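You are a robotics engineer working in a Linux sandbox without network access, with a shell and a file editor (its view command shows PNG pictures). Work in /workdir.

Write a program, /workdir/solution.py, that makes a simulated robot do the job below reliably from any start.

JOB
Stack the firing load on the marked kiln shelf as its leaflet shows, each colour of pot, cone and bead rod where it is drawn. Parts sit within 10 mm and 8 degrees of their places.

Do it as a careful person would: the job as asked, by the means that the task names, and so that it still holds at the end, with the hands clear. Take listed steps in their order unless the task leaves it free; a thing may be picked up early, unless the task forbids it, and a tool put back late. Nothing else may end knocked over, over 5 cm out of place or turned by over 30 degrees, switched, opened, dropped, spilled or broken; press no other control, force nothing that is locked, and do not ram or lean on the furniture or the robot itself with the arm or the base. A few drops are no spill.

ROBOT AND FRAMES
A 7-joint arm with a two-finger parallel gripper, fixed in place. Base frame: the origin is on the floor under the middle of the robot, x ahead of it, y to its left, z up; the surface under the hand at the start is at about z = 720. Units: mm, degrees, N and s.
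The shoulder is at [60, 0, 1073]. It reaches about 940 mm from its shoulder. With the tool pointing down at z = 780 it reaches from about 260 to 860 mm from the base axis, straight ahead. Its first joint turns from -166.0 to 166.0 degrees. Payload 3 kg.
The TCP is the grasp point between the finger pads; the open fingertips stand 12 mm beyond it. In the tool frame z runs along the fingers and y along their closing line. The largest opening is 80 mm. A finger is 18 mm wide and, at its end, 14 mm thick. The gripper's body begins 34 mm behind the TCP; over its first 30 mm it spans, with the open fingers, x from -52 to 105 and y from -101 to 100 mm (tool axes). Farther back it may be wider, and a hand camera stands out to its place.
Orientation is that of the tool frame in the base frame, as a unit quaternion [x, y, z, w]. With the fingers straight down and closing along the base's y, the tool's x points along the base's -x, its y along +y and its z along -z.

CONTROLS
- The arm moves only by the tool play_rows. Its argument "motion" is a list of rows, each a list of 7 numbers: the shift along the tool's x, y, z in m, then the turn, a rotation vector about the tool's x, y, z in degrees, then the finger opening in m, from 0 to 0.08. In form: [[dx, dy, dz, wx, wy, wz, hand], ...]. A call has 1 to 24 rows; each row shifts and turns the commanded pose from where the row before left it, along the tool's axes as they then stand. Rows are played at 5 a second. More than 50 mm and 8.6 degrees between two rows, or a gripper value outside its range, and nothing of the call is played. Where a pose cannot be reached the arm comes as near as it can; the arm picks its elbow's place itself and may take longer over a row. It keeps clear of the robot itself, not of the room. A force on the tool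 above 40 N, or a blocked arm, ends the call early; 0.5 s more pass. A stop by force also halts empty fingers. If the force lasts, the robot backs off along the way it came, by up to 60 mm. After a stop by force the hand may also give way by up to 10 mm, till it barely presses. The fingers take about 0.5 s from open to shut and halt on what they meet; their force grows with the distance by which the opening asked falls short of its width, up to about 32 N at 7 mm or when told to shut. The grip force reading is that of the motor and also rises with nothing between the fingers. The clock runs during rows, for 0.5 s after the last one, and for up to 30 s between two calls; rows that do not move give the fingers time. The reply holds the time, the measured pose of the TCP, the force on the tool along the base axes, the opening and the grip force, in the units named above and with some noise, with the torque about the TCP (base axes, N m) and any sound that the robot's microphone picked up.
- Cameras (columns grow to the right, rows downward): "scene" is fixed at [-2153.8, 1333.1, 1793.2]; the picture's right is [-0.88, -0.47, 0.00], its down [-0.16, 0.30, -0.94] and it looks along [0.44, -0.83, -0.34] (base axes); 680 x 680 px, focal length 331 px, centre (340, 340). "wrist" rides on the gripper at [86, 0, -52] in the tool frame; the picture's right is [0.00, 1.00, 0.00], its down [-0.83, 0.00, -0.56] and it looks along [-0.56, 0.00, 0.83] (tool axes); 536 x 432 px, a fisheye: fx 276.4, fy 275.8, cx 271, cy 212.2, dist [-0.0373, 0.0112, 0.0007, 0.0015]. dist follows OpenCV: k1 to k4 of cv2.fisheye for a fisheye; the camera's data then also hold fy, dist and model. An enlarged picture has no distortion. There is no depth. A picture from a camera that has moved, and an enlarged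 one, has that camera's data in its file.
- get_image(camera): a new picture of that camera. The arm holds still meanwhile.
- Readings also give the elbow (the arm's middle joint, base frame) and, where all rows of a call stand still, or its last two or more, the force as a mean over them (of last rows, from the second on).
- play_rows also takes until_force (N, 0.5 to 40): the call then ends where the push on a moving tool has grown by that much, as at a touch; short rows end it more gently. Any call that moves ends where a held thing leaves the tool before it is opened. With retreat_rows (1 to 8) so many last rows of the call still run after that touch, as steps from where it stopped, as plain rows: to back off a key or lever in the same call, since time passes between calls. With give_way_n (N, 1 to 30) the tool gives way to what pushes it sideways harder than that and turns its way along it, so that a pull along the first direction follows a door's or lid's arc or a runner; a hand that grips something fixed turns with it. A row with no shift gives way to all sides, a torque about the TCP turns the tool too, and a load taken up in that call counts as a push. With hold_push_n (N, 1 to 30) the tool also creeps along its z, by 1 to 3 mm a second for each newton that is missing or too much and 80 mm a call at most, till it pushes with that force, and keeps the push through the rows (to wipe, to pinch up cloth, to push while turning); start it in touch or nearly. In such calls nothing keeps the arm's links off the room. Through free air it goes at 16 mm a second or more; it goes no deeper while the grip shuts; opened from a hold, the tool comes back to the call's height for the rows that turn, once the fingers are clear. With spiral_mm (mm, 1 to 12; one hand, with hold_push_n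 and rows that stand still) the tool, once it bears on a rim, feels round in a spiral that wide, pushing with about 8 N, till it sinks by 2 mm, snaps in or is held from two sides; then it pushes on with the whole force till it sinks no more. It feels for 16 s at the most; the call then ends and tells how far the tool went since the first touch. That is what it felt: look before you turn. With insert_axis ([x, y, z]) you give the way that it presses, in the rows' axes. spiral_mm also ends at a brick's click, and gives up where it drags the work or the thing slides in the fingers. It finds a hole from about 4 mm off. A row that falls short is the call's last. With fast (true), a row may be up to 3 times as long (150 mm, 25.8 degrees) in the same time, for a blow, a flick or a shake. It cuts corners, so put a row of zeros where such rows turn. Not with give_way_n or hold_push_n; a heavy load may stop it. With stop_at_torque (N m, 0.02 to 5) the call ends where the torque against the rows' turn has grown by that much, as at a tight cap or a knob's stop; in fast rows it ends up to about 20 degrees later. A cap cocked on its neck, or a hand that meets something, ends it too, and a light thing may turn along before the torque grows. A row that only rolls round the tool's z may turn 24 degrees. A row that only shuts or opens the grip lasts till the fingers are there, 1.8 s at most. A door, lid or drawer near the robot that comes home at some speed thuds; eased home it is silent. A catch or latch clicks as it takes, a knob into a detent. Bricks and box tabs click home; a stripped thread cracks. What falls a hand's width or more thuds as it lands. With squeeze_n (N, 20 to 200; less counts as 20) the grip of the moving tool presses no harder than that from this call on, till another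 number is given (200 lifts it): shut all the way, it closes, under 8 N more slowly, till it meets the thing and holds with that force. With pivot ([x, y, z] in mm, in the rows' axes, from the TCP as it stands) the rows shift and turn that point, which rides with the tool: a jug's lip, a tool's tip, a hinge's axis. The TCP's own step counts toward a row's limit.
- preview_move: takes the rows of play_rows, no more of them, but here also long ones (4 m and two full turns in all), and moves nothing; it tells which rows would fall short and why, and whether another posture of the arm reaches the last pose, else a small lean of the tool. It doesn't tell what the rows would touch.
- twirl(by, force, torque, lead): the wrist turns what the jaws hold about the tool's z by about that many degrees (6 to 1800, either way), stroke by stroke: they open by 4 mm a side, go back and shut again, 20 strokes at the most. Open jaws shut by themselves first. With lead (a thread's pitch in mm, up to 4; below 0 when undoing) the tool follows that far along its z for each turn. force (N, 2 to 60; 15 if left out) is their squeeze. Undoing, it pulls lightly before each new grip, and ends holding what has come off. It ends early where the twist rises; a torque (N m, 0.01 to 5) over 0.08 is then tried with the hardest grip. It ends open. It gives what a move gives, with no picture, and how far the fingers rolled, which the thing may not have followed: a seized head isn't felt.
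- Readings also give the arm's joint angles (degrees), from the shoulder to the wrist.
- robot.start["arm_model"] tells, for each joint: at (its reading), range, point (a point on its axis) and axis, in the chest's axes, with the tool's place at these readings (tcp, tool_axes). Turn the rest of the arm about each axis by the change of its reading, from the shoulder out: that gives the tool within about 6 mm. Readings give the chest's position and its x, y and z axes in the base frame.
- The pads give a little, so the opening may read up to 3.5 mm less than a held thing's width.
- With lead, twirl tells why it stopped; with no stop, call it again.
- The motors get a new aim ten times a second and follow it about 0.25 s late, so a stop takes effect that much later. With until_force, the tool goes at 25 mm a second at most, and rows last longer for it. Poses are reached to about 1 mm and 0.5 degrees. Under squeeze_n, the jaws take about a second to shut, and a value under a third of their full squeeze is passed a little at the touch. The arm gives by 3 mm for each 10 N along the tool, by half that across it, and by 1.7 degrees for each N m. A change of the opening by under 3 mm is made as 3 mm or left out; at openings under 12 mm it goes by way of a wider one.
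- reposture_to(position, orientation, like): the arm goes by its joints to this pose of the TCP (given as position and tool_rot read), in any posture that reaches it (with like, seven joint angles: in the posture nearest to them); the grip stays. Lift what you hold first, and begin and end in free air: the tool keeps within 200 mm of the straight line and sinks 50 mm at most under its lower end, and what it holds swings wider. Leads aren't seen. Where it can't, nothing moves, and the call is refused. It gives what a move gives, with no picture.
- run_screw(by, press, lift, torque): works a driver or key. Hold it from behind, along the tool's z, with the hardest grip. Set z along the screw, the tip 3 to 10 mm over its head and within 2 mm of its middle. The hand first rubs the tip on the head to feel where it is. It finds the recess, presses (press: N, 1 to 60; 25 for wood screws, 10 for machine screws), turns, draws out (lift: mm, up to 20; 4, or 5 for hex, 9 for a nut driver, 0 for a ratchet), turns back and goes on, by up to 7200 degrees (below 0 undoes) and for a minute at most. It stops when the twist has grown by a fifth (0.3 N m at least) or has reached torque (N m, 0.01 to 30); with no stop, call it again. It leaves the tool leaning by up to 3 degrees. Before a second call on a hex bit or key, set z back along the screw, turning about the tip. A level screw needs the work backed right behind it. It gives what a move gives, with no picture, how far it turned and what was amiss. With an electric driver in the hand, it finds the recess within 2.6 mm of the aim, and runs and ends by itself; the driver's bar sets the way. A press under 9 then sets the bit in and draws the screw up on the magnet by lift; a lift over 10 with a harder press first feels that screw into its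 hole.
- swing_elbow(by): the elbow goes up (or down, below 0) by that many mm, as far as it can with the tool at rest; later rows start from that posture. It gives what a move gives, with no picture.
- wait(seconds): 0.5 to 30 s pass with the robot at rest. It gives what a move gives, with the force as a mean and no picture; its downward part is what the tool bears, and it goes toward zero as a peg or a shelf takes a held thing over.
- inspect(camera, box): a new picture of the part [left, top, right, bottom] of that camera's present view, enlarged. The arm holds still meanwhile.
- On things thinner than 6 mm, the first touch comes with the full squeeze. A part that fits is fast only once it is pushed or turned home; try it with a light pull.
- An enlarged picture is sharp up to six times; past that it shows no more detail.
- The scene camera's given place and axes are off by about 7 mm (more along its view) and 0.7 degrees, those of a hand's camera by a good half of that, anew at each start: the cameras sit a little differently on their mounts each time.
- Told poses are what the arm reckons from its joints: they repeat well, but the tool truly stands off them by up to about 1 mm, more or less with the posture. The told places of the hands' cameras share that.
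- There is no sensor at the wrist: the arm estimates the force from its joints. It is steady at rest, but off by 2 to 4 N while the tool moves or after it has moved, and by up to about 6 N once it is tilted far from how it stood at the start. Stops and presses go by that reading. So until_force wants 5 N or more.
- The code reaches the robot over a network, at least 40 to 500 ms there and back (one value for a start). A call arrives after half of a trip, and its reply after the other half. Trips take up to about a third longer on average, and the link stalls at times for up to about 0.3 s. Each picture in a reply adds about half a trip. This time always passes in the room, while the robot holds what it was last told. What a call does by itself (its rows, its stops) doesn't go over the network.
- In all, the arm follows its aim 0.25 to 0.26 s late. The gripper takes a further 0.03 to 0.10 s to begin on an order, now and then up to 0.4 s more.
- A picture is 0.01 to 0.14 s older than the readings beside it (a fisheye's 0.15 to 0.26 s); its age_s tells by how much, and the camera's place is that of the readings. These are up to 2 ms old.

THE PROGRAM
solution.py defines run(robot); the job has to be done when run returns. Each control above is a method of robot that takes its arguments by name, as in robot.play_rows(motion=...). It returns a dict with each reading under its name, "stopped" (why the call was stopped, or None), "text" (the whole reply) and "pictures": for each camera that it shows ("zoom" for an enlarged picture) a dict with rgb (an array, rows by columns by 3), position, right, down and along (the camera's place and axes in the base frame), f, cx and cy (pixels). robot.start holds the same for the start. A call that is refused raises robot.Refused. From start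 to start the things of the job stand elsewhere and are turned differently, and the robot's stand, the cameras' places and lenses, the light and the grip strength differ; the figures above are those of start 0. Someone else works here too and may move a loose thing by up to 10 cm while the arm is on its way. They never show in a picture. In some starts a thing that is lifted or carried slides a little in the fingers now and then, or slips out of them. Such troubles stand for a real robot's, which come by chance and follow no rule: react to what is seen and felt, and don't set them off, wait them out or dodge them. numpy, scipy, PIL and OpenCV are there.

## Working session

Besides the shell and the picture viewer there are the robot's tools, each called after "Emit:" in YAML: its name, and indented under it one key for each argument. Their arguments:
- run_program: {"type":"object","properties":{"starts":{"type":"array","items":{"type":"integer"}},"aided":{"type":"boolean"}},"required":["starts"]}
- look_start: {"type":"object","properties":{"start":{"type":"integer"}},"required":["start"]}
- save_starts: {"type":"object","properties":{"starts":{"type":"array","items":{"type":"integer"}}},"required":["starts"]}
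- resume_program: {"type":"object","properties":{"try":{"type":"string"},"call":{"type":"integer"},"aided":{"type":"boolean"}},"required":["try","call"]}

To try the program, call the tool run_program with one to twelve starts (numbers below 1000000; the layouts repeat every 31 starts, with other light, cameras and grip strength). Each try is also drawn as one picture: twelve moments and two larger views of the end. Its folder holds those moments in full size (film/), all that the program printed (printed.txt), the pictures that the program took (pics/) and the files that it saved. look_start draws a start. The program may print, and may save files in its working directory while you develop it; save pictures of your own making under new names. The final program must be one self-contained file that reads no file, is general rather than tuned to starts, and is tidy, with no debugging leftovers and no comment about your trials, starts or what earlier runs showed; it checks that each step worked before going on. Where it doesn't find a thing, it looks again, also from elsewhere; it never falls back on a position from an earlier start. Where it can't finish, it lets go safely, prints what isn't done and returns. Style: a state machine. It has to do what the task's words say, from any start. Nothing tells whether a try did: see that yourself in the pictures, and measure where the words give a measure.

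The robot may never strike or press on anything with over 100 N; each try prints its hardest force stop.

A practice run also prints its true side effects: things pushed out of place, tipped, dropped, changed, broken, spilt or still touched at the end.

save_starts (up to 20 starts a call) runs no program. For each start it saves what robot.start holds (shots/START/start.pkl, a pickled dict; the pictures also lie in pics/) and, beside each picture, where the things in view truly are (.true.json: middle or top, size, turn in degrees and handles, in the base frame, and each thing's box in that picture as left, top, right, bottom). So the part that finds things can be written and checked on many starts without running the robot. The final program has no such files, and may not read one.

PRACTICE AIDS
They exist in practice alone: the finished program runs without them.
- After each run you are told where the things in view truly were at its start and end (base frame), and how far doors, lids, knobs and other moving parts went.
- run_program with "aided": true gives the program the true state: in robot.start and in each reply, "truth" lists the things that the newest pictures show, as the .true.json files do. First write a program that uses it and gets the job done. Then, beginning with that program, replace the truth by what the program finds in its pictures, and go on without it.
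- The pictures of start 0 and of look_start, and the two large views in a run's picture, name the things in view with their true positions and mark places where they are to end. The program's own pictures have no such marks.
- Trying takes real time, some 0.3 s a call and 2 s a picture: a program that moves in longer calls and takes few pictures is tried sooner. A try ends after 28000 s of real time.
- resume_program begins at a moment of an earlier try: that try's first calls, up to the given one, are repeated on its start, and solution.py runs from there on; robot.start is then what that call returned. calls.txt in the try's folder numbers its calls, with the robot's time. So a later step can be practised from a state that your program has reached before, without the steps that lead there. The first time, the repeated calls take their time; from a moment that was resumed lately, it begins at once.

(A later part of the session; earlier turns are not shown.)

View /workdir/dev/m1.png

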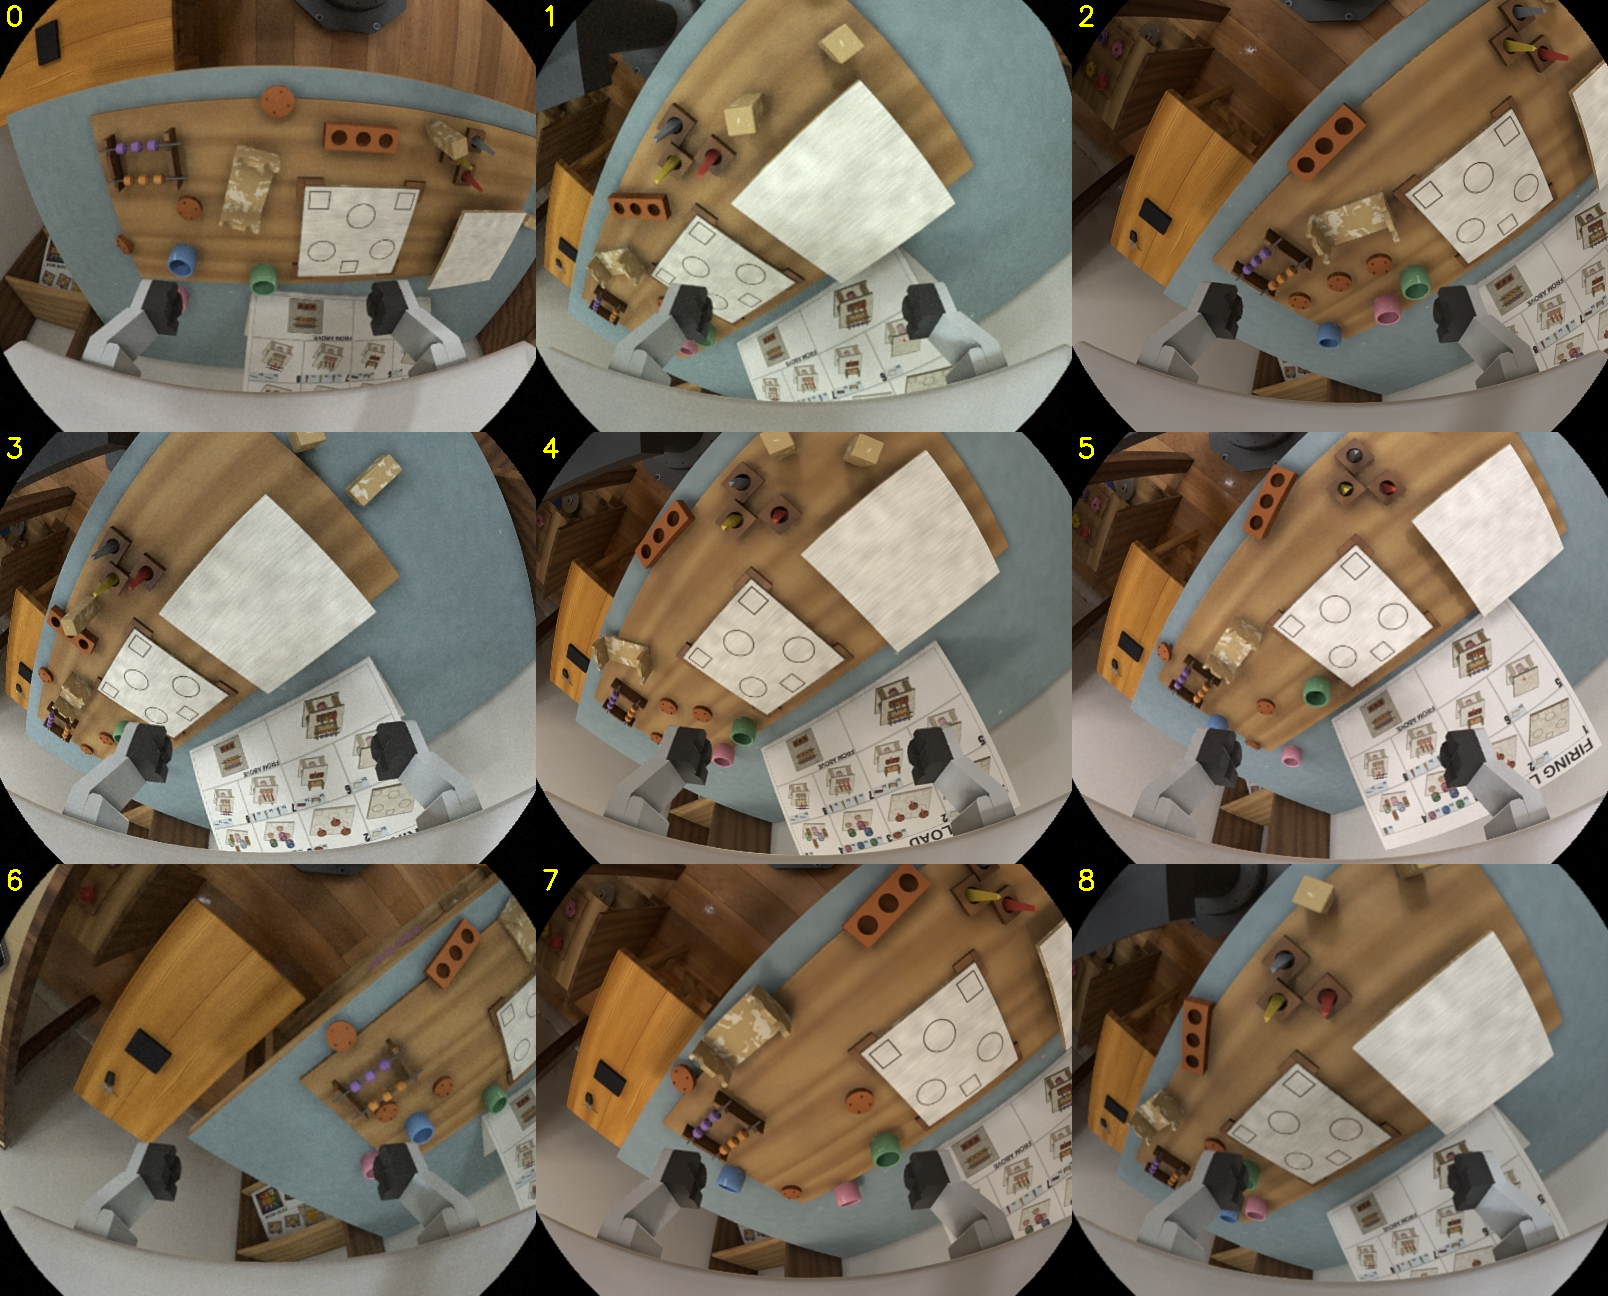

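View /workdir/dev/m2.png

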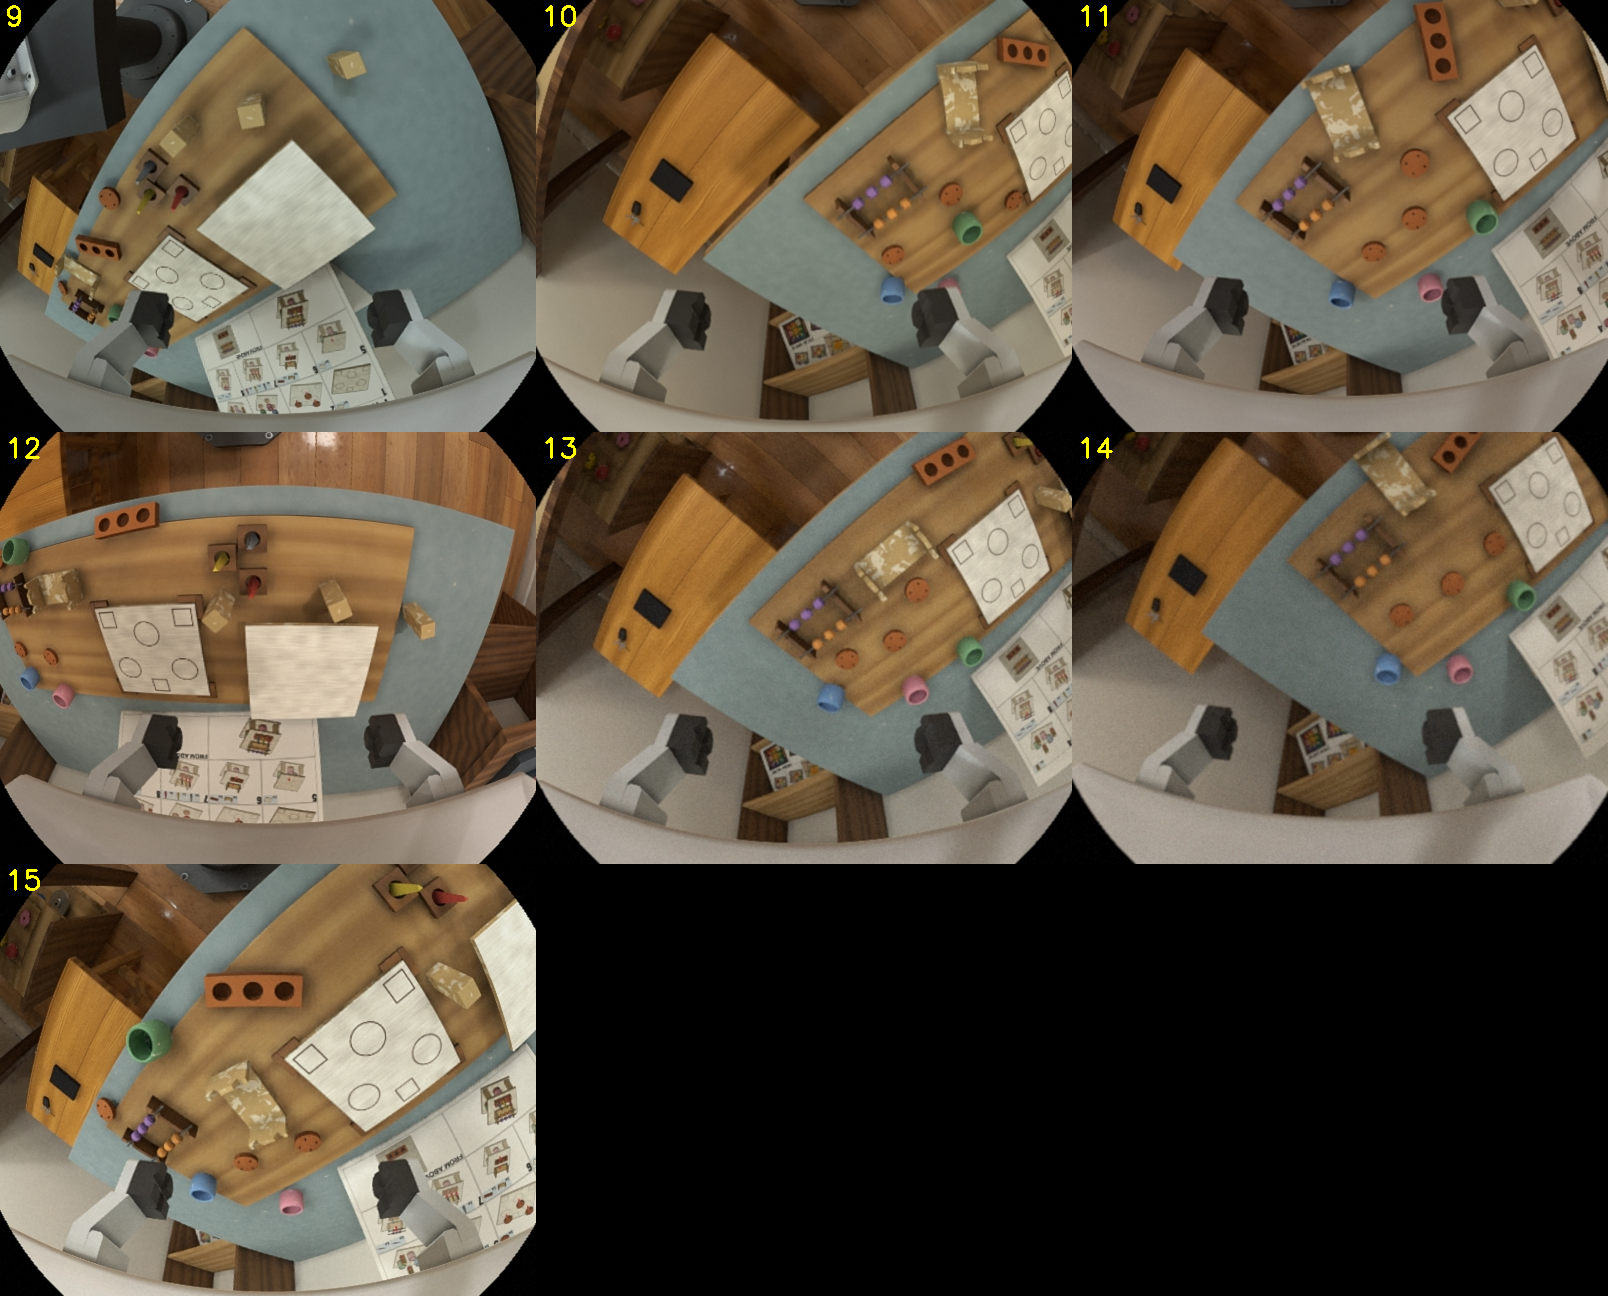

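```bash
cd /workdir; python3 - <<'E'
import pickle,json
for s in [1,2,3,4,5,6,9,12]:
    t=json.load(open(f'shots/{s}/pics/000_wrist.true.json'))
    t2=json.load(open(f'shots/{s}/pics/000_scene.true.json'))
    print('---',s,[k for k in t if k!='things'])
    for x in sorted(t['things'],key=lambda x:x['name']):
        print('  ',{k:v for k,v in x.items() if k!='box'})
E
```

```text
--- 1 ['time_s']
   {'name': 'bead rack', 'centre': [455.0, 154.0, 751.0], 'size': [104.0, 56.0, 42.0], 'yaw': -76.0, 'tilt': 0, 'foot_top_z': [730.0, 772.0]}
   {'name': 'cone holder', 'centre': [334.0, 257.0, 738.0], 'size': [100.0, 34.0, 16.0], 'yaw': -93.0, 'tilt': 0, 'foot_top_z': [730.0, 746.0]}
   {'name': 'grey witness cone', 'centre': [225.0, 345.0, 759.0], 'size': [16.0, 14.0, 58.0], 'yaw': -45.0, 'tilt': 0, 'foot_top_z': [730.0, 788.0]}
   {'name': 'kiln board', 'centre': [445.0, 318.0, 745.0], 'size': [800.0, 330.0, 50.0], 'yaw': -45.0, 'tilt': 0, 'foot_top_z': [720.0, 770.0]}
   {'name': 'kiln stilt', 'centre': [565.0, 219.0, 737.0], 'size': [40.0, 40.0, 15.0], 'yaw': -32.0, 'tilt': 0, 'foot_top_z': [730.0, 745.0]}
   {'name': 'little green pot', 'centre': [643.0, 283.0, 749.0], 'size': [47.0, 47.0, 38.0], 'yaw': -45.0, 'tilt': 0, 'foot_top_z': [730.0, 768.0]}
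   {'name': 'little pink pot', 'centre': [704.0, 223.0, 749.0], 'size': [47.0, 47.0, 38.0], 'yaw': -45.0, 'tilt': 0, 'foot_top_z': [730.0, 768.0]}
   {'name': 'marked kiln shelf', 'centre': [477.0, 350.0, 734.0], 'size': [180.0, 180.0, 9.0], 'yaw': -45.0, 'tilt': 0, 'foot_top_z': [730.0, 739.0]}
   {'name': 'orange bead rod', 'centre': [622.0, 50.0, 750.0], 'size': [132.0, 14.0, 15.0], 'yaw': -45.0, 'tilt': 0, 'foot_top_z': [743.0, 758.0]}
   {'name': 'plain kiln shelf', 'centre': [307.0, 541.0, 774.0], 'size': [180.0, 180.0, 9.0], 'yaw': -45.0, 'tilt': 0, 'foot_top_z': [770.0, 779.0]}
   {'name': 'purple bead rod', 'centre': [587.0, 14.0, 750.0], 'size': [132.0, 14.0, 15.0], 'yaw': -45.0, 'tilt': 0, 'foot_top_z': [743.0, 758.0]}
   {'name': 'red witness cone', 'centre': [267.0, 387.0, 759.0], 'size': [16.0, 14.0, 58.0], 'yaw': -45.0, 'tilt': 0, 'foot_top_z': [730.0, 788.0]}
   {'name': 'tall kiln post', 'centre': [62.0, 498.0, 765.0], 'size': [25.0, 25.0, 70.0], 'yaw': -158.0, 'tilt': 0, 'foot_top_z': [730.0, 800.0]}
   {'name': 'tall kiln post', 'centre': [148.0, 523.0, 765.0], 'size': [25.0, 25.0, 70.0], 'yaw': -49.0, 'tilt': 0, 'foot_top_z': [730.0, 800.0]}
   {'name': 'tall kiln post', 'centre': [213.0, 439.0, 765.0], 'size': [25.0, 25.0, 70.0], 'yaw': -86.0, 'tilt': 0, 'foot_top_z': [730.0, 800.0]}
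   {'name': 'yellow witness cone', 'centre': [270.0, 334.0, 759.0], 'size': [16.0, 14.0, 58.0], 'yaw': -45.0, 'tilt': 0, 'foot_top_z': [730.0, 788.0]}
--- 2 ['time_s']
   {'name': 'bead rack', 'centre': [556.0, 52.0, 751.0], 'size': [104.0, 56.0, 42.0], 'yaw': -66.0, 'tilt': 0, 'foot_top_z': [730.0, 772.0]}
   {'name': 'cone holder', 'centre': [446.0, 18.0, 738.0], 'size': [100.0, 34.0, 16.0], 'yaw': 137.0, 'tilt': 0, 'foot_top_z': [730.0, 746.0]}
   {'name': 'grey witness cone', 'centre': [260.0, 239.0, 759.0], 'size': [16.0, 14.0, 58.0], 'yaw': -45.0, 'tilt': 0, 'foot_top_z': [730.0, 788.0]}
   {'name': 'kiln stilt', 'centre': [639.0, 94.0, 737.0], 'size': [40.0, 40.0, 15.0], 'yaw': 146.0, 'tilt': 0, 'foot_top_z': [730.0, 745.0]}
   {'name': 'kiln stilt', 'centre': [679.0, 33.0, 737.0], 'size': [40.0, 40.0, 15.0], 'yaw': -170.0, 'tilt': 0, 'foot_top_z': [730.0, 745.0]}
   {'name': 'kiln stilt', 'centre': [733.0, -39.0, 737.0], 'size': [40.0, 40.0, 15.0], 'yaw': -155.0, 'tilt': 0, 'foot_top_z': [730.0, 745.0]}
   {'name': 'little blue pot', 'centre': [830.0, 11.0, 749.0], 'size': [47.0, 47.0, 38.0], 'yaw': -135.0, 'tilt': 0, 'foot_top_z': [730.0, 768.0]}
   {'name': 'little green pot', 'centre': [667.0, 153.0, 749.0], 'size': [47.0, 47.0, 38.0], 'yaw': 40.0, 'tilt': 0, 'foot_top_z': [730.0, 768.0]}
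   {'name': 'little pink pot', 'centre': [739.0, 117.0, 749.0], 'size': [47.0, 47.0, 38.0], 'yaw': -45.0, 'tilt': 0, 'foot_top_z': [730.0, 768.0]}
   {'name': 'orange bead rod', 'centre': [658.0, -57.0, 750.0], 'size': [132.0, 14.0, 15.0], 'yaw': -45.0, 'tilt': 0, 'foot_top_z': [743.0, 758.0]}
   {'name': 'plain kiln shelf', 'centre': [343.0, 435.0, 774.0], 'size': [180.0, 180.0, 9.0], 'yaw': -45.0, 'tilt': 0, 'foot_top_z': [770.0, 779.0]}
   {'name': 'red witness cone', 'centre': [302.0, 281.0, 759.0], 'size': [16.0, 14.0, 58.0], 'yaw': -45.0, 'tilt': 0, 'foot_top_z': [730.0, 788.0]}
   {'name': 'tall kiln post', 'centre': [176.0, 436.0, 765.0], 'size': [25.0, 25.0, 70.0], 'yaw': 117.0, 'tilt': 0, 'foot_top_z': [730.0, 800.0]}
   {'name': 'tall kiln post', 'centre': [43.0, 430.0, 732.0], 'size': [25.0, 25.0, 70.0], 'yaw': 41.0, 'tilt': 90, 'foot_top_z': [720.0, 745.0]}
   {'name': 'tall kiln post', 'centre': [216.0, 287.0, 765.0], 'size': [25.0, 25.0, 70.0], 'yaw': -140.0, 'tilt': 0, 'foot_top_z': [730.0, 800.0]}
   {'name': 'yellow witness cone', 'centre': [306.0, 228.0, 759.0], 'size': [16.0, 14.0, 58.0], 'yaw': -45.0, 'tilt': 0, 'foot_top_z': [730.0, 788.0]}
--- 3 ['time_s']
   {'name': 'bead rack', 'centre': [569.0, 7.0, 751.0], 'size': [104.0, 56.0, 42.0], 'yaw': 131.0, 'tilt': 0, 'foot_top_z': [730.0, 772.0]}
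   {'name': 'cone holder', 'centre': [420.0, 81.0, 738.0], 'size': [100.0, 34.0, 16.0], 'yaw': -133.0, 'tilt': 0, 'foot_top_z': [730.0, 746.0]}
   {'name': 'grey witness cone', 'centre': [295.0, 203.0, 759.0], 'size': [16.0, 14.0, 58.0], 'yaw': -45.0, 'tilt': 0, 'foot_top_z': [730.0, 788.0]}
   {'name': 'kiln stilt', 'centre': [525.0, -60.0, 737.0], 'size': [40.0, 40.0, 15.0], 'yaw': -129.0, 'tilt': 0, 'foot_top_z': [730.0, 745.0]}
   {'name': 'kiln stilt', 'centre': [714.0, 21.0, 737.0], 'size': [40.0, 40.0, 15.0], 'yaw': -45.0, 'tilt': 0, 'foot_top_z': [730.0, 745.0]}
   {'name': 'kiln stilt', 'centre': [785.0, -85.0, 737.0], 'size': [40.0, 40.0, 15.0], 'yaw': 147.0, 'tilt': 0, 'foot_top_z': [730.0, 745.0]}
   {'name': 'little blue pot', 'centre': [834.0, 21.0, 749.0], 'size': [47.0, 47.0, 38.0], 'yaw': -45.0, 'tilt': 0, 'foot_top_z': [730.0, 768.0]}
   {'name': 'little green pot', 'centre': [663.0, 103.0, 749.0], 'size': [47.0, 47.0, 38.0], 'yaw': -169.0, 'tilt': 0, 'foot_top_z': [730.0, 768.0]}
   {'name': 'little pink pot', 'centre': [812.0, 107.0, 749.0], 'size': [47.0, 47.0, 38.0], 'yaw': 26.0, 'tilt': 0, 'foot_top_z': [730.0, 768.0]}
   {'name': 'orange bead rod', 'centre': [693.0, -92.0, 750.0], 'size': [132.0, 14.0, 15.0], 'yaw': -45.0, 'tilt': 0, 'foot_top_z': [743.0, 758.0]}
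   {'name': 'plain kiln shelf', 'centre': [378.0, 400.0, 774.0], 'size': [180.0, 180.0, 9.0], 'yaw': -45.0, 'tilt': 0, 'foot_top_z': [770.0, 779.0]}
   {'name': 'red witness cone', 'centre': [338.0, 246.0, 759.0], 'size': [16.0, 14.0, 58.0], 'yaw': -45.0, 'tilt': 0, 'foot_top_z': [730.0, 788.0]}
   {'name': 'tall kiln post', 'centre': [187.0, 439.0, 755.0], 'size': [25.0, 25.0, 70.0], 'yaw': 19.0, 'tilt': 0, 'foot_top_z': [720.0, 790.0]}
   {'name': 'tall kiln post', 'centre': [227.0, 522.0, 732.0], 'size': [25.0, 25.0, 70.0], 'yaw': -131.0, 'tilt': 90, 'foot_top_z': [720.0, 745.0]}
   {'name': 'tall kiln post', 'centre': [380.0, 141.0, 765.0], 'size': [25.0, 25.0, 70.0], 'yaw': -92.0, 'tilt': 0, 'foot_top_z': [730.0, 800.0]}
   {'name': 'yellow witness cone', 'centre': [341.0, 193.0, 759.0], 'size': [16.0, 14.0, 58.0], 'yaw': -45.0, 'tilt': 0, 'foot_top_z': [730.0, 788.0]}
--- 4 ['time_s']
   {'name': 'bead rack', 'centre': [472.0, 102.0, 751.0], 'size': [104.0, 56.0, 42.0], 'yaw': -105.0, 'tilt': 0, 'foot_top_z': [730.0, 772.0]}
   {'name': 'cone holder', 'centre': [281.0, 232.0, 735.0], 'size': [100.0, 34.0, 16.0], 'yaw': 127.0, 'tilt': 17, 'foot_top_z': [720.0, 749.0]}
   {'name': 'grey witness cone', 'centre': [225.0, 345.0, 759.0], 'size': [16.0, 14.0, 58.0], 'yaw': -45.0, 'tilt': 0, 'foot_top_z': [730.0, 788.0]}
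   {'name': 'kiln stilt', 'centre': [617.0, 221.0, 737.0], 'size': [40.0, 40.0, 15.0], 'yaw': 43.0, 'tilt': 0, 'foot_top_z': [730.0, 745.0]}
   {'name': 'kiln stilt', 'centre': [602.0, 149.0, 737.0], 'size': [40.0, 40.0, 15.0], 'yaw': 23.0, 'tilt': 0, 'foot_top_z': [730.0, 745.0]}
   {'name': 'kiln stilt', 'centre': [725.0, 71.0, 737.0], 'size': [40.0, 40.0, 15.0], 'yaw': 163.0, 'tilt': 0, 'foot_top_z': [730.0, 745.0]}
   {'name': 'little blue pot', 'centre': [798.0, 108.0, 749.0], 'size': [47.0, 47.0, 38.0], 'yaw': -143.0, 'tilt': 0, 'foot_top_z': [730.0, 768.0]}
   {'name': 'little green pot', 'centre': [644.0, 302.0, 749.0], 'size': [47.0, 47.0, 38.0], 'yaw': -89.0, 'tilt': 0, 'foot_top_z': [730.0, 768.0]}
   {'name': 'little pink pot', 'centre': [740.0, 240.0, 749.0], 'size': [47.0, 47.0, 38.0], 'yaw': -78.0, 'tilt': 0, 'foot_top_z': [730.0, 768.0]}
   {'name': 'orange bead rod', 'centre': [622.0, 50.0, 750.0], 'size': [132.0, 14.0, 15.0], 'yaw': -45.0, 'tilt': 0, 'foot_top_z': [743.0, 758.0]}
   {'name': 'plain kiln shelf', 'centre': [307.0, 541.0, 774.0], 'size': [180.0, 180.0, 9.0], 'yaw': -45.0, 'tilt': 0, 'foot_top_z': [770.0, 779.0]}
   {'name': 'red witness cone', 'centre': [267.0, 387.0, 759.0], 'size': [16.0, 14.0, 58.0], 'yaw': -45.0, 'tilt': 0, 'foot_top_z': [730.0, 788.0]}
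   {'name': 'tall kiln post', 'centre': [54.0, 543.0, 755.0], 'size': [25.0, 25.0, 70.0], 'yaw': -35.0, 'tilt': 0, 'foot_top_z': [720.0, 790.0]}
   {'name': 'tall kiln post', 'centre': [192.0, 475.0, 765.0], 'size': [25.0, 25.0, 70.0], 'yaw': 73.0, 'tilt': 0, 'foot_top_z': [730.0, 800.0]}
   {'name': 'tall kiln post', 'centre': [185.0, 393.0, 765.0], 'size': [25.0, 25.0, 70.0], 'yaw': 23.0, 'tilt': 0, 'foot_top_z': [730.0, 800.0]}
   {'name': 'yellow witness cone', 'centre': [270.0, 334.0, 759.0], 'size': [16.0, 14.0, 58.0], 'yaw': -45.0, 'tilt': 0, 'foot_top_z': [730.0, 788.0]}
--- 5 ['time_s']
   {'name': 'bead rack', 'centre': [552.0, 111.0, 751.0], 'size': [104.0, 56.0, 42.0], 'yaw': 139.0, 'tilt': 0, 'foot_top_z': [730.0, 772.0]}
   {'name': 'cone holder', 'centre': [321.0, 200.0, 736.0], 'size': [100.0, 34.0, 16.0], 'yaw': -29.0, 'tilt': 16, 'foot_top_z': [720.0, 753.0]}
   {'name': 'grey witness cone', 'centre': [260.0, 309.0, 759.0], 'size': [16.0, 14.0, 58.0], 'yaw': -45.0, 'tilt': 0, 'foot_top_z': [730.0, 788.0]}
   {'name': 'kiln stilt', 'centre': [570.0, -58.0, 733.0], 'size': [40.0, 40.0, 15.0], 'yaw': -67.0, 'tilt': 19, 'foot_top_z': [718.0, 749.0]}
   {'name': 'kiln stilt', 'centre': [702.0, 142.0, 737.0], 'size': [40.0, 40.0, 15.0], 'yaw': 138.0, 'tilt': 0, 'foot_top_z': [730.0, 745.0]}
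   {'name': 'kiln stilt', 'centre': [847.0, 78.0, 736.0], 'size': [40.0, 40.0, 15.0], 'yaw': 141.0, 'tilt': 32, 'foot_top_z': [718.0, 754.0]}
   {'name': 'little blue pot', 'centre': [765.0, 14.0, 749.0], 'size': [47.0, 47.0, 38.0], 'yaw': 167.0, 'tilt': 0, 'foot_top_z': [730.0, 768.0]}
   {'name': 'little green pot', 'centre': [641.0, 252.0, 749.0], 'size': [47.0, 47.0, 38.0], 'yaw': 102.0, 'tilt': 0, 'foot_top_z': [730.0, 768.0]}
   {'name': 'little pink pot', 'centre': [876.0, 175.0, 739.0], 'size': [47.0, 47.0, 38.0], 'yaw': -107.0, 'tilt': 0, 'foot_top_z': [720.0, 758.0]}
   {'name': 'orange bead rod', 'centre': [658.0, 14.0, 750.0], 'size': [132.0, 14.0, 15.0], 'yaw': -45.0, 'tilt': 0, 'foot_top_z': [743.0, 758.0]}
   {'name': 'plain kiln shelf', 'centre': [343.0, 506.0, 774.0], 'size': [180.0, 180.0, 9.0], 'yaw': -45.0, 'tilt': 0, 'foot_top_z': [770.0, 779.0]}
   {'name': 'red witness cone', 'centre': [302.0, 352.0, 759.0], 'size': [16.0, 14.0, 58.0], 'yaw': -45.0, 'tilt': 0, 'foot_top_z': [730.0, 788.0]}
   {'name': 'tall kiln post', 'centre': [168.0, 409.0, 765.0], 'size': [25.0, 25.0, 70.0], 'yaw': -134.0, 'tilt': 0, 'foot_top_z': [730.0, 800.0]}
   {'name': 'tall kiln post', 'centre': [134.0, 535.0, 755.0], 'size': [25.0, 25.0, 70.0], 'yaw': 42.0, 'tilt': 0, 'foot_top_z': [720.0, 790.0]}
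   {'name': 'tall kiln post', 'centre': [174.0, 335.0, 755.0], 'size': [25.0, 25.0, 70.0], 'yaw': -45.0, 'tilt': 0, 'foot_top_z': [720.0, 790.0]}
   {'name': 'yellow witness cone', 'centre': [306.0, 299.0, 759.0], 'size': [16.0, 14.0, 58.0], 'yaw': -45.0, 'tilt': 0, 'foot_top_z': [730.0, 788.0]}
--- 6 ['time_s']
   {'name': 'bead rack', 'centre': [335.0, 181.0, 751.0], 'size': [104.0, 56.0, 42.0], 'yaw': -118.0, 'tilt': 0, 'foot_top_z': [730.0, 772.0]}
   {'name': 'cone holder', 'centre': [406.0, 42.0, 736.0], 'size': [100.0, 34.0, 16.0], 'yaw': 147.0, 'tilt': 17, 'foot_top_z': [720.0, 752.0]}
   {'name': 'kiln stilt', 'centre': [538.0, -101.0, 733.0], 'size': [40.0, 40.0, 15.0], 'yaw': -29.0, 'tilt': 17, 'foot_top_z': [718.0, 747.0]}
   {'name': 'kiln stilt', 'centre': [619.0, 92.0, 737.0], 'size': [40.0, 40.0, 15.0], 'yaw': 137.0, 'tilt': 0, 'foot_top_z': [730.0, 745.0]}
   {'name': 'kiln stilt', 'centre': [668.0, -4.0, 737.0], 'size': [40.0, 40.0, 15.0], 'yaw': -139.0, 'tilt': 0, 'foot_top_z': [730.0, 745.0]}
   {'name': 'little blue pot', 'centre': [697.0, 65.0, 749.0], 'size': [47.0, 47.0, 38.0], 'yaw': -143.0, 'tilt': 0, 'foot_top_z': [730.0, 768.0]}
   {'name': 'little green pot', 'centre': [639.0, 229.0, 749.0], 'size': [47.0, 47.0, 38.0], 'yaw': 59.0, 'tilt': 0, 'foot_top_z': [730.0, 768.0]}
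   {'name': 'little pink pot', 'centre': [805.0, 8.0, 739.0], 'size': [47.0, 47.0, 38.0], 'yaw': -74.0, 'tilt': 0, 'foot_top_z': [720.0, 758.0]}
   {'name': 'orange bead rod', 'centre': [622.0, -21.0, 750.0], 'size': [132.0, 14.0, 15.0], 'yaw': -45.0, 'tilt': 0, 'foot_top_z': [743.0, 758.0]}
   {'name': 'plain kiln shelf', 'centre': [307.0, 470.0, 774.0], 'size': [180.0, 180.0, 9.0], 'yaw': -45.0, 'tilt': 0, 'foot_top_z': [770.0, 779.0]}
   {'name': 'purple bead rod', 'centre': [587.0, -56.0, 750.0], 'size': [132.0, 14.0, 15.0], 'yaw': -45.0, 'tilt': 0, 'foot_top_z': [743.0, 758.0]}
   {'name': 'tall kiln post', 'centre': [156.0, 340.0, 765.0], 'size': [25.0, 25.0, 70.0], 'yaw': -92.0, 'tilt': 0, 'foot_top_z': [730.0, 800.0]}
   {'name': 'tall kiln post', 'centre': [98.0, 407.0, 765.0], 'size': [25.0, 25.0, 70.0], 'yaw': 102.0, 'tilt': 0, 'foot_top_z': [730.0, 800.0]}
   {'name': 'tall kiln post', 'centre': [212.0, 354.0, 765.0], 'size': [25.0, 25.0, 70.0], 'yaw': -40.0, 'tilt': 0, 'foot_top_z': [730.0, 800.0]}
--- 9 ['time_s']
   {'name': 'bead rack', 'centre': [468.0, 18.0, 751.0], 'size': [104.0, 56.0, 42.0], 'yaw': -126.0, 'tilt': 0, 'foot_top_z': [730.0, 772.0]}
   {'name': 'cone holder', 'centre': [387.0, 113.0, 738.0], 'size': [100.0, 34.0, 16.0], 'yaw': 80.0, 'tilt': 0, 'foot_top_z': [730.0, 746.0]}
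   {'name': 'grey witness cone', 'centre': [225.0, 274.0, 759.0], 'size': [16.0, 14.0, 58.0], 'yaw': -45.0, 'tilt': 0, 'foot_top_z': [730.0, 788.0]}
   {'name': 'kiln stilt', 'centre': [279.0, 183.0, 737.0], 'size': [40.0, 40.0, 15.0], 'yaw': 142.0, 'tilt': 0, 'foot_top_z': [730.0, 745.0]}
   {'name': 'kiln stilt', 'centre': [546.0, -95.0, 735.0], 'size': [40.0, 40.0, 15.0], 'yaw': 163.0, 'tilt': 27, 'foot_top_z': [716.0, 754.0]}
   {'name': 'kiln stilt', 'centre': [680.0, 52.0, 737.0], 'size': [40.0, 40.0, 15.0], 'yaw': -51.0, 'tilt': 0, 'foot_top_z': [730.0, 745.0]}
   {'name': 'little blue pot', 'centre': [756.0, -24.0, 746.0], 'size': [47.0, 47.0, 38.0], 'yaw': 5.0, 'tilt': 23, 'foot_top_z': [715.0, 776.0]}
   {'name': 'little green pot', 'centre': [603.0, 73.0, 749.0], 'size': [47.0, 47.0, 38.0], 'yaw': -158.0, 'tilt': 0, 'foot_top_z': [730.0, 768.0]}
   {'name': 'little pink pot', 'centre': [760.0, 110.0, 749.0], 'size': [47.0, 47.0, 38.0], 'yaw': -166.0, 'tilt': 0, 'foot_top_z': [730.0, 768.0]}
   {'name': 'orange bead rod', 'centre': [622.0, -21.0, 750.0], 'size': [132.0, 14.0, 15.0], 'yaw': -45.0, 'tilt': 0, 'foot_top_z': [743.0, 758.0]}
   {'name': 'plain kiln shelf', 'centre': [307.0, 470.0, 774.0], 'size': [180.0, 180.0, 9.0], 'yaw': -45.0, 'tilt': 0, 'foot_top_z': [770.0, 779.0]}
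   {'name': 'red witness cone', 'centre': [267.0, 317.0, 759.0], 'size': [16.0, 14.0, 58.0], 'yaw': -45.0, 'tilt': 0, 'foot_top_z': [730.0, 788.0]}
   {'name': 'tall kiln post', 'centre': [89.0, 530.0, 755.0], 'size': [25.0, 25.0, 70.0], 'yaw': -63.0, 'tilt': 0, 'foot_top_z': [720.0, 790.0]}
   {'name': 'tall kiln post', 'centre': [147.0, 426.0, 765.0], 'size': [25.0, 25.0, 70.0], 'yaw': 10.0, 'tilt': 0, 'foot_top_z': [730.0, 800.0]}
   {'name': 'tall kiln post', 'centre': [174.0, 338.0, 765.0], 'size': [25.0, 25.0, 70.0], 'yaw': -139.0, 'tilt': 0, 'foot_top_z': [730.0, 800.0]}
   {'name': 'yellow witness cone', 'centre': [271.0, 264.0, 759.0], 'size': [16.0, 14.0, 58.0], 'yaw': -45.0, 'tilt': 0, 'foot_top_z': [730.0, 788.0]}
--- 12 ['time_s']
   {'name': 'bead rack', 'centre': [500.0, -255.0, 751.0], 'size': [104.0, 56.0, 42.0], 'yaw': -90.0, 'tilt': 0, 'foot_top_z': [730.0, 772.0]}
   {'name': 'cone holder', 'centre': [414.0, -91.0, 734.0], 'size': [100.0, 34.0, 16.0], 'yaw': -88.0, 'tilt': 21, 'foot_top_z': [720.0, 749.0]}
   {'name': 'grey witness cone', 'centre': [453.0, 85.0, 759.0], 'size': [16.0, 14.0, 58.0], 'yaw': -90.0, 'tilt': 0, 'foot_top_z': [730.0, 788.0]}
   {'name': 'kiln stilt', 'centre': [648.0, -355.0, 737.0], 'size': [40.0, 40.0, 15.0], 'yaw': -108.0, 'tilt': 0, 'foot_top_z': [730.0, 745.0]}
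   {'name': 'kiln stilt', 'centre': [418.0, -417.0, 735.0], 'size': [40.0, 40.0, 15.0], 'yaw': 96.0, 'tilt': 26, 'foot_top_z': [718.0, 751.0]}
   {'name': 'kiln stilt', 'centre': [630.0, -462.0, 737.0], 'size': [40.0, 40.0, 15.0], 'yaw': -150.0, 'tilt': 0, 'foot_top_z': [730.0, 745.0]}
   {'name': 'little blue pot', 'centre': [704.0, -463.0, 749.0], 'size': [47.0, 47.0, 38.0], 'yaw': -114.0, 'tilt': 0, 'foot_top_z': [730.0, 768.0]}
   {'name': 'little green pot', 'centre': [414.0, -338.0, 746.0], 'size': [47.0, 47.0, 38.0], 'yaw': 114.0, 'tilt': 23, 'foot_top_z': [716.0, 776.0]}
   {'name': 'little pink pot', 'centre': [747.0, -361.0, 749.0], 'size': [47.0, 47.0, 38.0], 'yaw': 87.0, 'tilt': 0, 'foot_top_z': [730.0, 768.0]}
   {'name': 'orange bead rod', 'centre': [525.0, -405.0, 750.0], 'size': [132.0, 14.0, 15.0], 'yaw': -90.0, 'tilt': 0, 'foot_top_z': [743.0, 758.0]}
   {'name': 'plain kiln shelf', 'centre': [650.0, 165.0, 774.0], 'size': [180.0, 180.0, 9.0], 'yaw': -90.0, 'tilt': 0, 'foot_top_z': [770.0, 779.0]}
   {'name': 'red witness cone', 'centre': [513.0, 85.0, 759.0], 'size': [16.0, 14.0, 58.0], 'yaw': -90.0, 'tilt': 0, 'foot_top_z': [730.0, 788.0]}
   {'name': 'tall kiln post', 'centre': [560.0, 332.0, 755.0], 'size': [25.0, 25.0, 70.0], 'yaw': -164.0, 'tilt': 0, 'foot_top_z': [720.0, 790.0]}
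   {'name': 'tall kiln post', 'centre': [528.0, 191.0, 765.0], 'size': [25.0, 25.0, 70.0], 'yaw': -63.0, 'tilt': 0, 'foot_top_z': [730.0, 800.0]}
   {'name': 'tall kiln post', 'centre': [542.0, 41.0, 765.0], 'size': [25.0, 25.0, 70.0], 'yaw': 40.0, 'tilt': 0, 'foot_top_z': [730.0, 800.0]}
   {'name': 'yellow witness cone', 'centre': [478.0, 45.0, 759.0], 'size': [16.0, 14.0, 58.0], 'yaw': -90.0, 'tilt': 0, 'foot_top_z': [730.0, 788.0]}
```

```bash
cd /workdir; cat > dev/base.py <<'E'
import numpy as np, cv2, pickle, time
from scipy.spatial.transform import Rotation as Rot

def down(yaw, pitch=0.0):
    """tool down; camera looks toward heading yaw; pitch>0 tips fingers toward the heading"""
    return (Rot.from_euler('z', yaw, degrees=True) * Rot.from_euler('y', -pitch, degrees=True) * Rot.from_quat([0,1,0,0])).as_matrix()

class Arm:
    def __init__(s, robot):
        s.r = robot; s.last = robot.start; s.open = 80.0
    @property
    def p(s): return np.array(s.last['position'], float)
    @property
    def R(s): return Rot.from_quat(s.last['tool_rot']).as_matrix()
    def rows(s, p, R, step=45., turn=8.):
        p0, R0 = s.p, s.R
        rv = Rot.from_matrix(R0.T @ R).as_rotvec(degrees=True)
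        n = max(1, int(np.ceil(max(np.linalg.norm(p - p0) / step, np.linalg.norm(rv) / turn))))
        out = []
        for i in range(n):
            Ri = R0 @ Rot.from_rotvec(rv * i / n, degrees=True).as_matrix()
            d = Ri.T @ (p - p0) / n / 1000
            out.append([*map(float, d), *map(float, rv / n), s.open / 1000])
        return out
    def go(s, p, R, step=45., turn=8., **kw):
        rows = s.rows(np.array(p, float), R, step, turn)
        for i in range(0, len(rows), 24):
            s.last = s.r.play_rows(motion=rows[i:i+24], **kw)
            if s.last['stopped']: break
        return s.last
E
cat dev/base.py > solution.py; cat >> solution.py <<'E'

def run(robot):
    a = Arm(robot)
    print(dir(robot))
    r = a.go([520,-100,1080], down(0, 20)); print(r['text'], r.keys())
    r = robot.get_image(camera='wrist'); print(r['text'])
    r = robot.inspect(camera='wrist', box=[120,60,420,300]); print(r['text']); print({k:v for k,v in r['pictures']['zoom'].items() if k!='rgb'}, r['pictures']['zoom']['rgb'].shape)
    r = a.go([620,-100,1000], down(0, 25)); print(r['text'])
    r = robot.get_image(camera='wrist')
    r = robot.inspect(camera='wrist', box=[120,60,420,300])
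    r = a.go([600,-140,1100], down(0, -34)); print(r['text'])
    r = robot.get_image(camera='wrist')
    r = robot.inspect(camera='wrist', box=[120,60,420,300])
    r = robot.inspect(camera='scene', box=[20,240,240,460])
    print(robot.preview_move(motion=[[0.3,0,0,0,0,0,0.08]]))
    pickle.dump(r.get('truth'), open('truth.pkl','wb'))
E
```

```text
(no output)
```

Emit:
run_program:
  starts: [0]
  aided: true

```text
start 0: the program ran to its end; ended at 8 s after 11 calls; force stops 0; side effects: none; picture: runs/003_start0/film.png
truly, at the start (base frame, mm): kiln stilt middle [378.0, -269.0, 737.0], turned -107.0 degrees; little pink pot middle [753.0, -469.0, 739.0], turned 3.0 degrees; kiln stilt middle [533.0, -399.0, 737.0], turned 14.0 degrees; little blue pot middle [629.0, -425.0, 749.0], turned 49.0 degrees; kiln stilt middle [615.0, -546.0, 735.0], turned -78.0 degrees; little green pot middle [672.0, -289.0, 749.0], turned -16.0 degrees; tall kiln post middle [473.0, 314.0, 755.0], turned -19.0 degrees; tall kiln post middle [564.0, 317.0, 732.0], turned -13.0 degrees; tall kiln post middle [401.0, -45.0, 765.0], turned 116.0 degrees; plain kiln shelf middle [600.0, 115.0, 774.0], turned -90.0 degrees; cone holder middle [420.0, -160.0, 738.0], turned -90.0 degrees; red witness cone middle [463.0, 35.0, 759.0], turned -90.0 degrees; yellow witness cone middle [428.0, -5.0, 759.0], turned -90.0 degrees; grey witness cone middle [403.0, 35.0, 759.0], turned -90.0 degrees; bead rack middle [494.0, -307.0, 751.0], turned -16.0 degrees; orange bead rod middle [475.0, -455.0, 750.0], turned -90.0 degrees
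truly, at the end (base frame, mm): kiln stilt middle [378.0, -269.0, 737.0], turned -107.0 degrees; little pink pot middle [753.0, -469.0, 739.0], turned 3.0 degrees; kiln stilt middle [533.0, -399.0, 737.0], turned 14.0 degrees; little blue pot middle [629.0, -425.0, 749.0], turned 49.0 degrees; kiln stilt middle [615.0, -546.0, 735.0], turned -78.0 degrees; little green pot middle [672.0, -289.0, 749.0], turned -16.0 degrees; tall kiln post middle [473.0, 314.0, 755.0], turned -19.0 degrees; tall kiln post middle [564.0, 317.0, 732.0], turned -13.0 degrees; tall kiln post middle [401.0, -45.0, 765.0], turned 116.0 degrees; plain kiln shelf middle [600.0, 115.0, 774.0], turned -90.0 degrees; cone holder middle [420.0, -160.0, 738.0], turned -90.0 degrees; red witness cone middle [463.0, 35.0, 759.0], turned -90.0 degrees; yellow witness cone middle [428.0, -5.0, 759.0], turned -90.0 degrees; grey witness cone middle [403.0, 35.0, 759.0], turned -90.0 degrees; bead rack middle [494.0, -307.0, 751.0], turned -16.0 degrees; orange bead rod middle [475.0, -455.0, 750.0], turned -90.0 degrees
.1, 1073.0]
chest axes: [[1.0, 0.0, -0.0001], [0.0, 1.0, 0.0], [0.0001, 0.0, 1.0]]
{'stopped': None, 'text': 'every row is in reach', 'every row is in reach': '', 'truth': [{'name': 'kiln stilt', 'centre': [378.0, -269.0, 737.0], 'size': [40.0, 40.0, 15.0], 'yaw': -107.0, 'tilt': 0, 'foot_top_z': [730.0, 745.0]}, {'name': 'little pink pot', 'centre': [753.0, -469.0, 739.0], 'size': [47.0, 47.0, 38.0], 'yaw': 3.0, 'tilt': 0, 'foot_top_z': [720.0, 758.0]}, {'name': 'kiln stilt', 'centre': [533.0, -399.0, 737.0], 'size': [40.0, 40.0, 15.0], 'yaw': 14.0, 'tilt': 0, 'foot_top_z': [730.0, 745.0]}, {'name': 'little blue pot', 'centre': [629.0, -425.0, 749.0], 'size': [47.0, 47.0, 38.0], 'yaw':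 49.0, 'tilt': 0, 'foot_top_z': [730.0, 768.0]}, {'name': 'kiln stilt', 'centre': [615.0, -546.0, 735.0], 'size': [40.0, 40.0, 15.0], 'yaw': -78.0, 'tilt': 28, 'foot_top_z': [718.0, 753.0]}, {'name': 'little green pot', 'centre': [672.0, -289.0, 749.0], 'size': [47.0, 47.0, 38.0], 'yaw': -16.0, 'tilt': 0, 'foot_top_z': [730.0, 768.0]}, {'name': 'tall kiln post', 'centre': [473.0, 314.0, 755.0], 'size': [25.0, 25.0, 70.0], 'yaw': -19.0, 'tilt': 0, 'foot_top_z': [720.0, 790.0]}, {'name': 'tall kiln post', 'centre': [564.0, 317.0, 732.0], 'size': [25.0, 25.0, 70.0], 'yaw': -13.0, 'tilt': 90, 'foot_top_z': [720.0, 745.0]}, {'name': 'tall kiln post', 'centre': [401.0, -45.0, 765.0], 'size': [25.0, 25.0, 70.0], 'yaw': 116.0, 'tilt': 0, 'foot_top_z': [730.0, 800.0]}, {'name': 'plain kiln shelf', 'centre': [600.0, 115.0, 774.0], 'size': [180.0, 180.0, 9.0], 'yaw': -90.0, 'tilt': 0, 'foot_top_z': [770.0, 779.0]}, {'name': 'cone holder', 'centre': [420.0, -160.0, 738.0], 'size': [100.0, 34.0, 16.0], 'yaw': -90.0, 'tilt': 0, 'foot_top_z': [730.0, 746.0]}, {'name': 'red witness cone', 'centre': [463.0, 35.0, 759.0], 'size': [16.0, 14.0, 58.0], 'yaw': -90.0, 'tilt': 0, 'foot_top_z': [730.0, 788.0]}, {'name': 'yellow witness cone', 'centre': [428.0, -5.0, 759.0], 'size': [16.0, 14.0, 58.0], 'yaw': -90.0, 'tilt': 0, 'foot_top_z': [730.0, 788.0]}, {'name': 'grey witness cone', 'centre': [403.0, 35.0, 759.0], 'size': [16.0, 14.0, 58.0], 'yaw': -90.0, 'tilt': 0, 'foot_top_z': [730.0, 788.0]}, {'name': 'bead rack', 'centre': [494.0, -307.0, 751.0], 'size': [104.0, 56.0, 42.0], 'yaw': -16.0, 'tilt': 0, 'foot_top_z': [730.0, 772.0]}, {'name': 'orange bead rod', 'centre': [475.0, -455.0, 750.0], 'size': [132.0, 14.0, 15.0], 'yaw': -90.0, 'tilt': 0, 'foot_top_z': [743.0, 758.0]}], 'pictures':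 {}}
```

```bash
cd /workdir; ls runs/003_start0 runs/003_start0/*/; cut -c1-400 runs/003_start0/printed.txt | head -90; cat runs/003_start0/calls.txt | cut -c1-200
```

```text
runs/003_start0:
calls.txt
film
film.png
pics
printed.txt
solution.py
truth.pkl

runs/003_start0/film/:
00_0s.png
01_0s.png
02_0s.png
03_6s.png
04_6s.png
05_6s.png
06_6s.png
07_6s.png
08_6s.png
09_8s.png
10_8s.png
11_8s.png

runs/003_start0/pics/:
000_scene.json
000_scene.png
000_wrist.json
000_wrist.png
002_wrist.json
002_wrist.png
003_zoom.json
003_zoom.png
005_wrist.json
005_wrist.png
006_zoom.json
006_zoom.png
009_wrist.json
009_wrist.png
010_zoom.json
010_zoom.png
011_zoom.json
011_zoom.png
['Refused', '__class__', '__delattr__', '__dict__', '__dir__', '__doc__', '__eq__', '__firstlineno__', '__format__', '__ge__', '__getattr__', '__getattribute__', '__getstate__', '__gt__', '__hash__', '__init__', '__init_subclass__', '__le__', '__lt__', '__module__', '__ne__', '__new__', '__reduce__', '__reduce_ex__', '__repr__', '__setattr__', '__sizeof__', '__static_attributes__', '__str__', '__s
clock: 1.6
position: [520.6, -99.3, 1080.3]
tool_rot: [0.0, 0.985, -0.002, 0.173]
ft_force: [1.1, 0.1, 1.5]
torque: [-0.1, 0.34, 0.0]
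opening: 80.1
grip_force: 0.0
joint angles: [16.9, -25.4, -29.8, 146.7, -13.9, 36.8, -2.7]
elbow: [4.0, -59.9, 1388.9]
joints allow a turn about the tool's z of: [170.0, -240.0]
chest position: [-0.2, -0.1, 1073.0]
chest axes: [[1.0, 0.0, 0.0001], [0.0, 1.0, 0.0], [-0.0001, 0.0, 1.0]] dict_keys(['stopped', 'text', 'clock', 'position', 'tool_rot', 'ft_force', 'torque', 'opening', 'grip_force', 'joint angles', 'elbow', "joints allow a turn about the tool's z of", 'chest position', 'chest axes', 'truth', 'pictures'])
taken
1.37 times; it has an f, cx and cy of its own
{'position': array([ 421.4,  -99.3, 1098.7]), 'right': array([-3.0e-04,  1.0e+00, -1.9e-03]), 'down': array([0.5849, 0.0017, 0.8111]), 'along': array([ 0.8111, -0.0009, -0.5849]), 'f': 379.9, 'cx': 270.1, 'cy': 333.1, 'age_s': 0.243} (536, 536, 3)
clock: 3.5
position: [619.6, -100.9, 1000.1]
tool_rot: [-0.001, 0.976, 0.003, 0.217]
ft_force: [0.1, 0.9, 1.3]
torque: [-0.16, 0.21, -0.05]
opening: 80.1
grip_force: 0.0
joint angles: [30.2, 1.5, -39.7, 137.4, 17.7, 17.5, -25.1]
elbow: [147.9, -9.9, 1386.9]
joints allow a turn about the tool's z of: [140.0, -180.0]
chest position: [-0.0, -0.2, 1073.0]
chest axes: [[1.0, 0.0, -0.0002], [0.0, 1.0, 0.0], [0.0002, 0.0, 1.0]]
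clock: 6.5
position: [599.7, -138.9, 1099.9]
tool_rot: [0.002, 0.957, 0.0, -0.292]
ft_force: [0.8, 0.9, 0.4]
torque: [-0.03, 0.06, -0.02]
opening: 80.1
grip_force: 0.1
joint angles: [20.4, 29.7, -42.8, 79.5, 6.9, 109.8, -23.4]
elbow: [275.8, 19.9, 1317.0]
joints allow a turn about the tool's z of: [180.0, -190.0]
chest position: [-0.0, -0.1, 1073.0]
chest axes: [[1.0, 0.0, -0.0001], [0.0, 1.0, 0.0], [0.0001, 0.0, 1.0]]
{'stopped': None, 'text': 'every row is in reach', 'every row is in reach': '', 'truth': [{'name': 'kiln stilt', 'centre': [378.0, -269.0, 737.0], 'size': [40.0, 40.0, 15.0], 'yaw': -107.0, 'tilt': 0, 'foot_top_z': [730.0, 745.0]}, {'name': 'little pink pot', 'centre': [753.0, -469.0, 739.0], 'size': [47.0, 47.0, 38.0], 'yaw': 3.0, 'tilt': 0, 'foot_top_z': [720.0, 758.0]}, {'name': 'kiln stilt', '
1 1.6 s play_rows
2 1.8 s get_image
3 2.1 s inspect
4 3.5 s play_rows
5 3.7 s get_image
6 4.0 s inspect
7 6.5 s play_rows
8 6.7 s get_image
9 6.9 s inspect
10 7.2 s inspect
11 7.5 s preview_move
```

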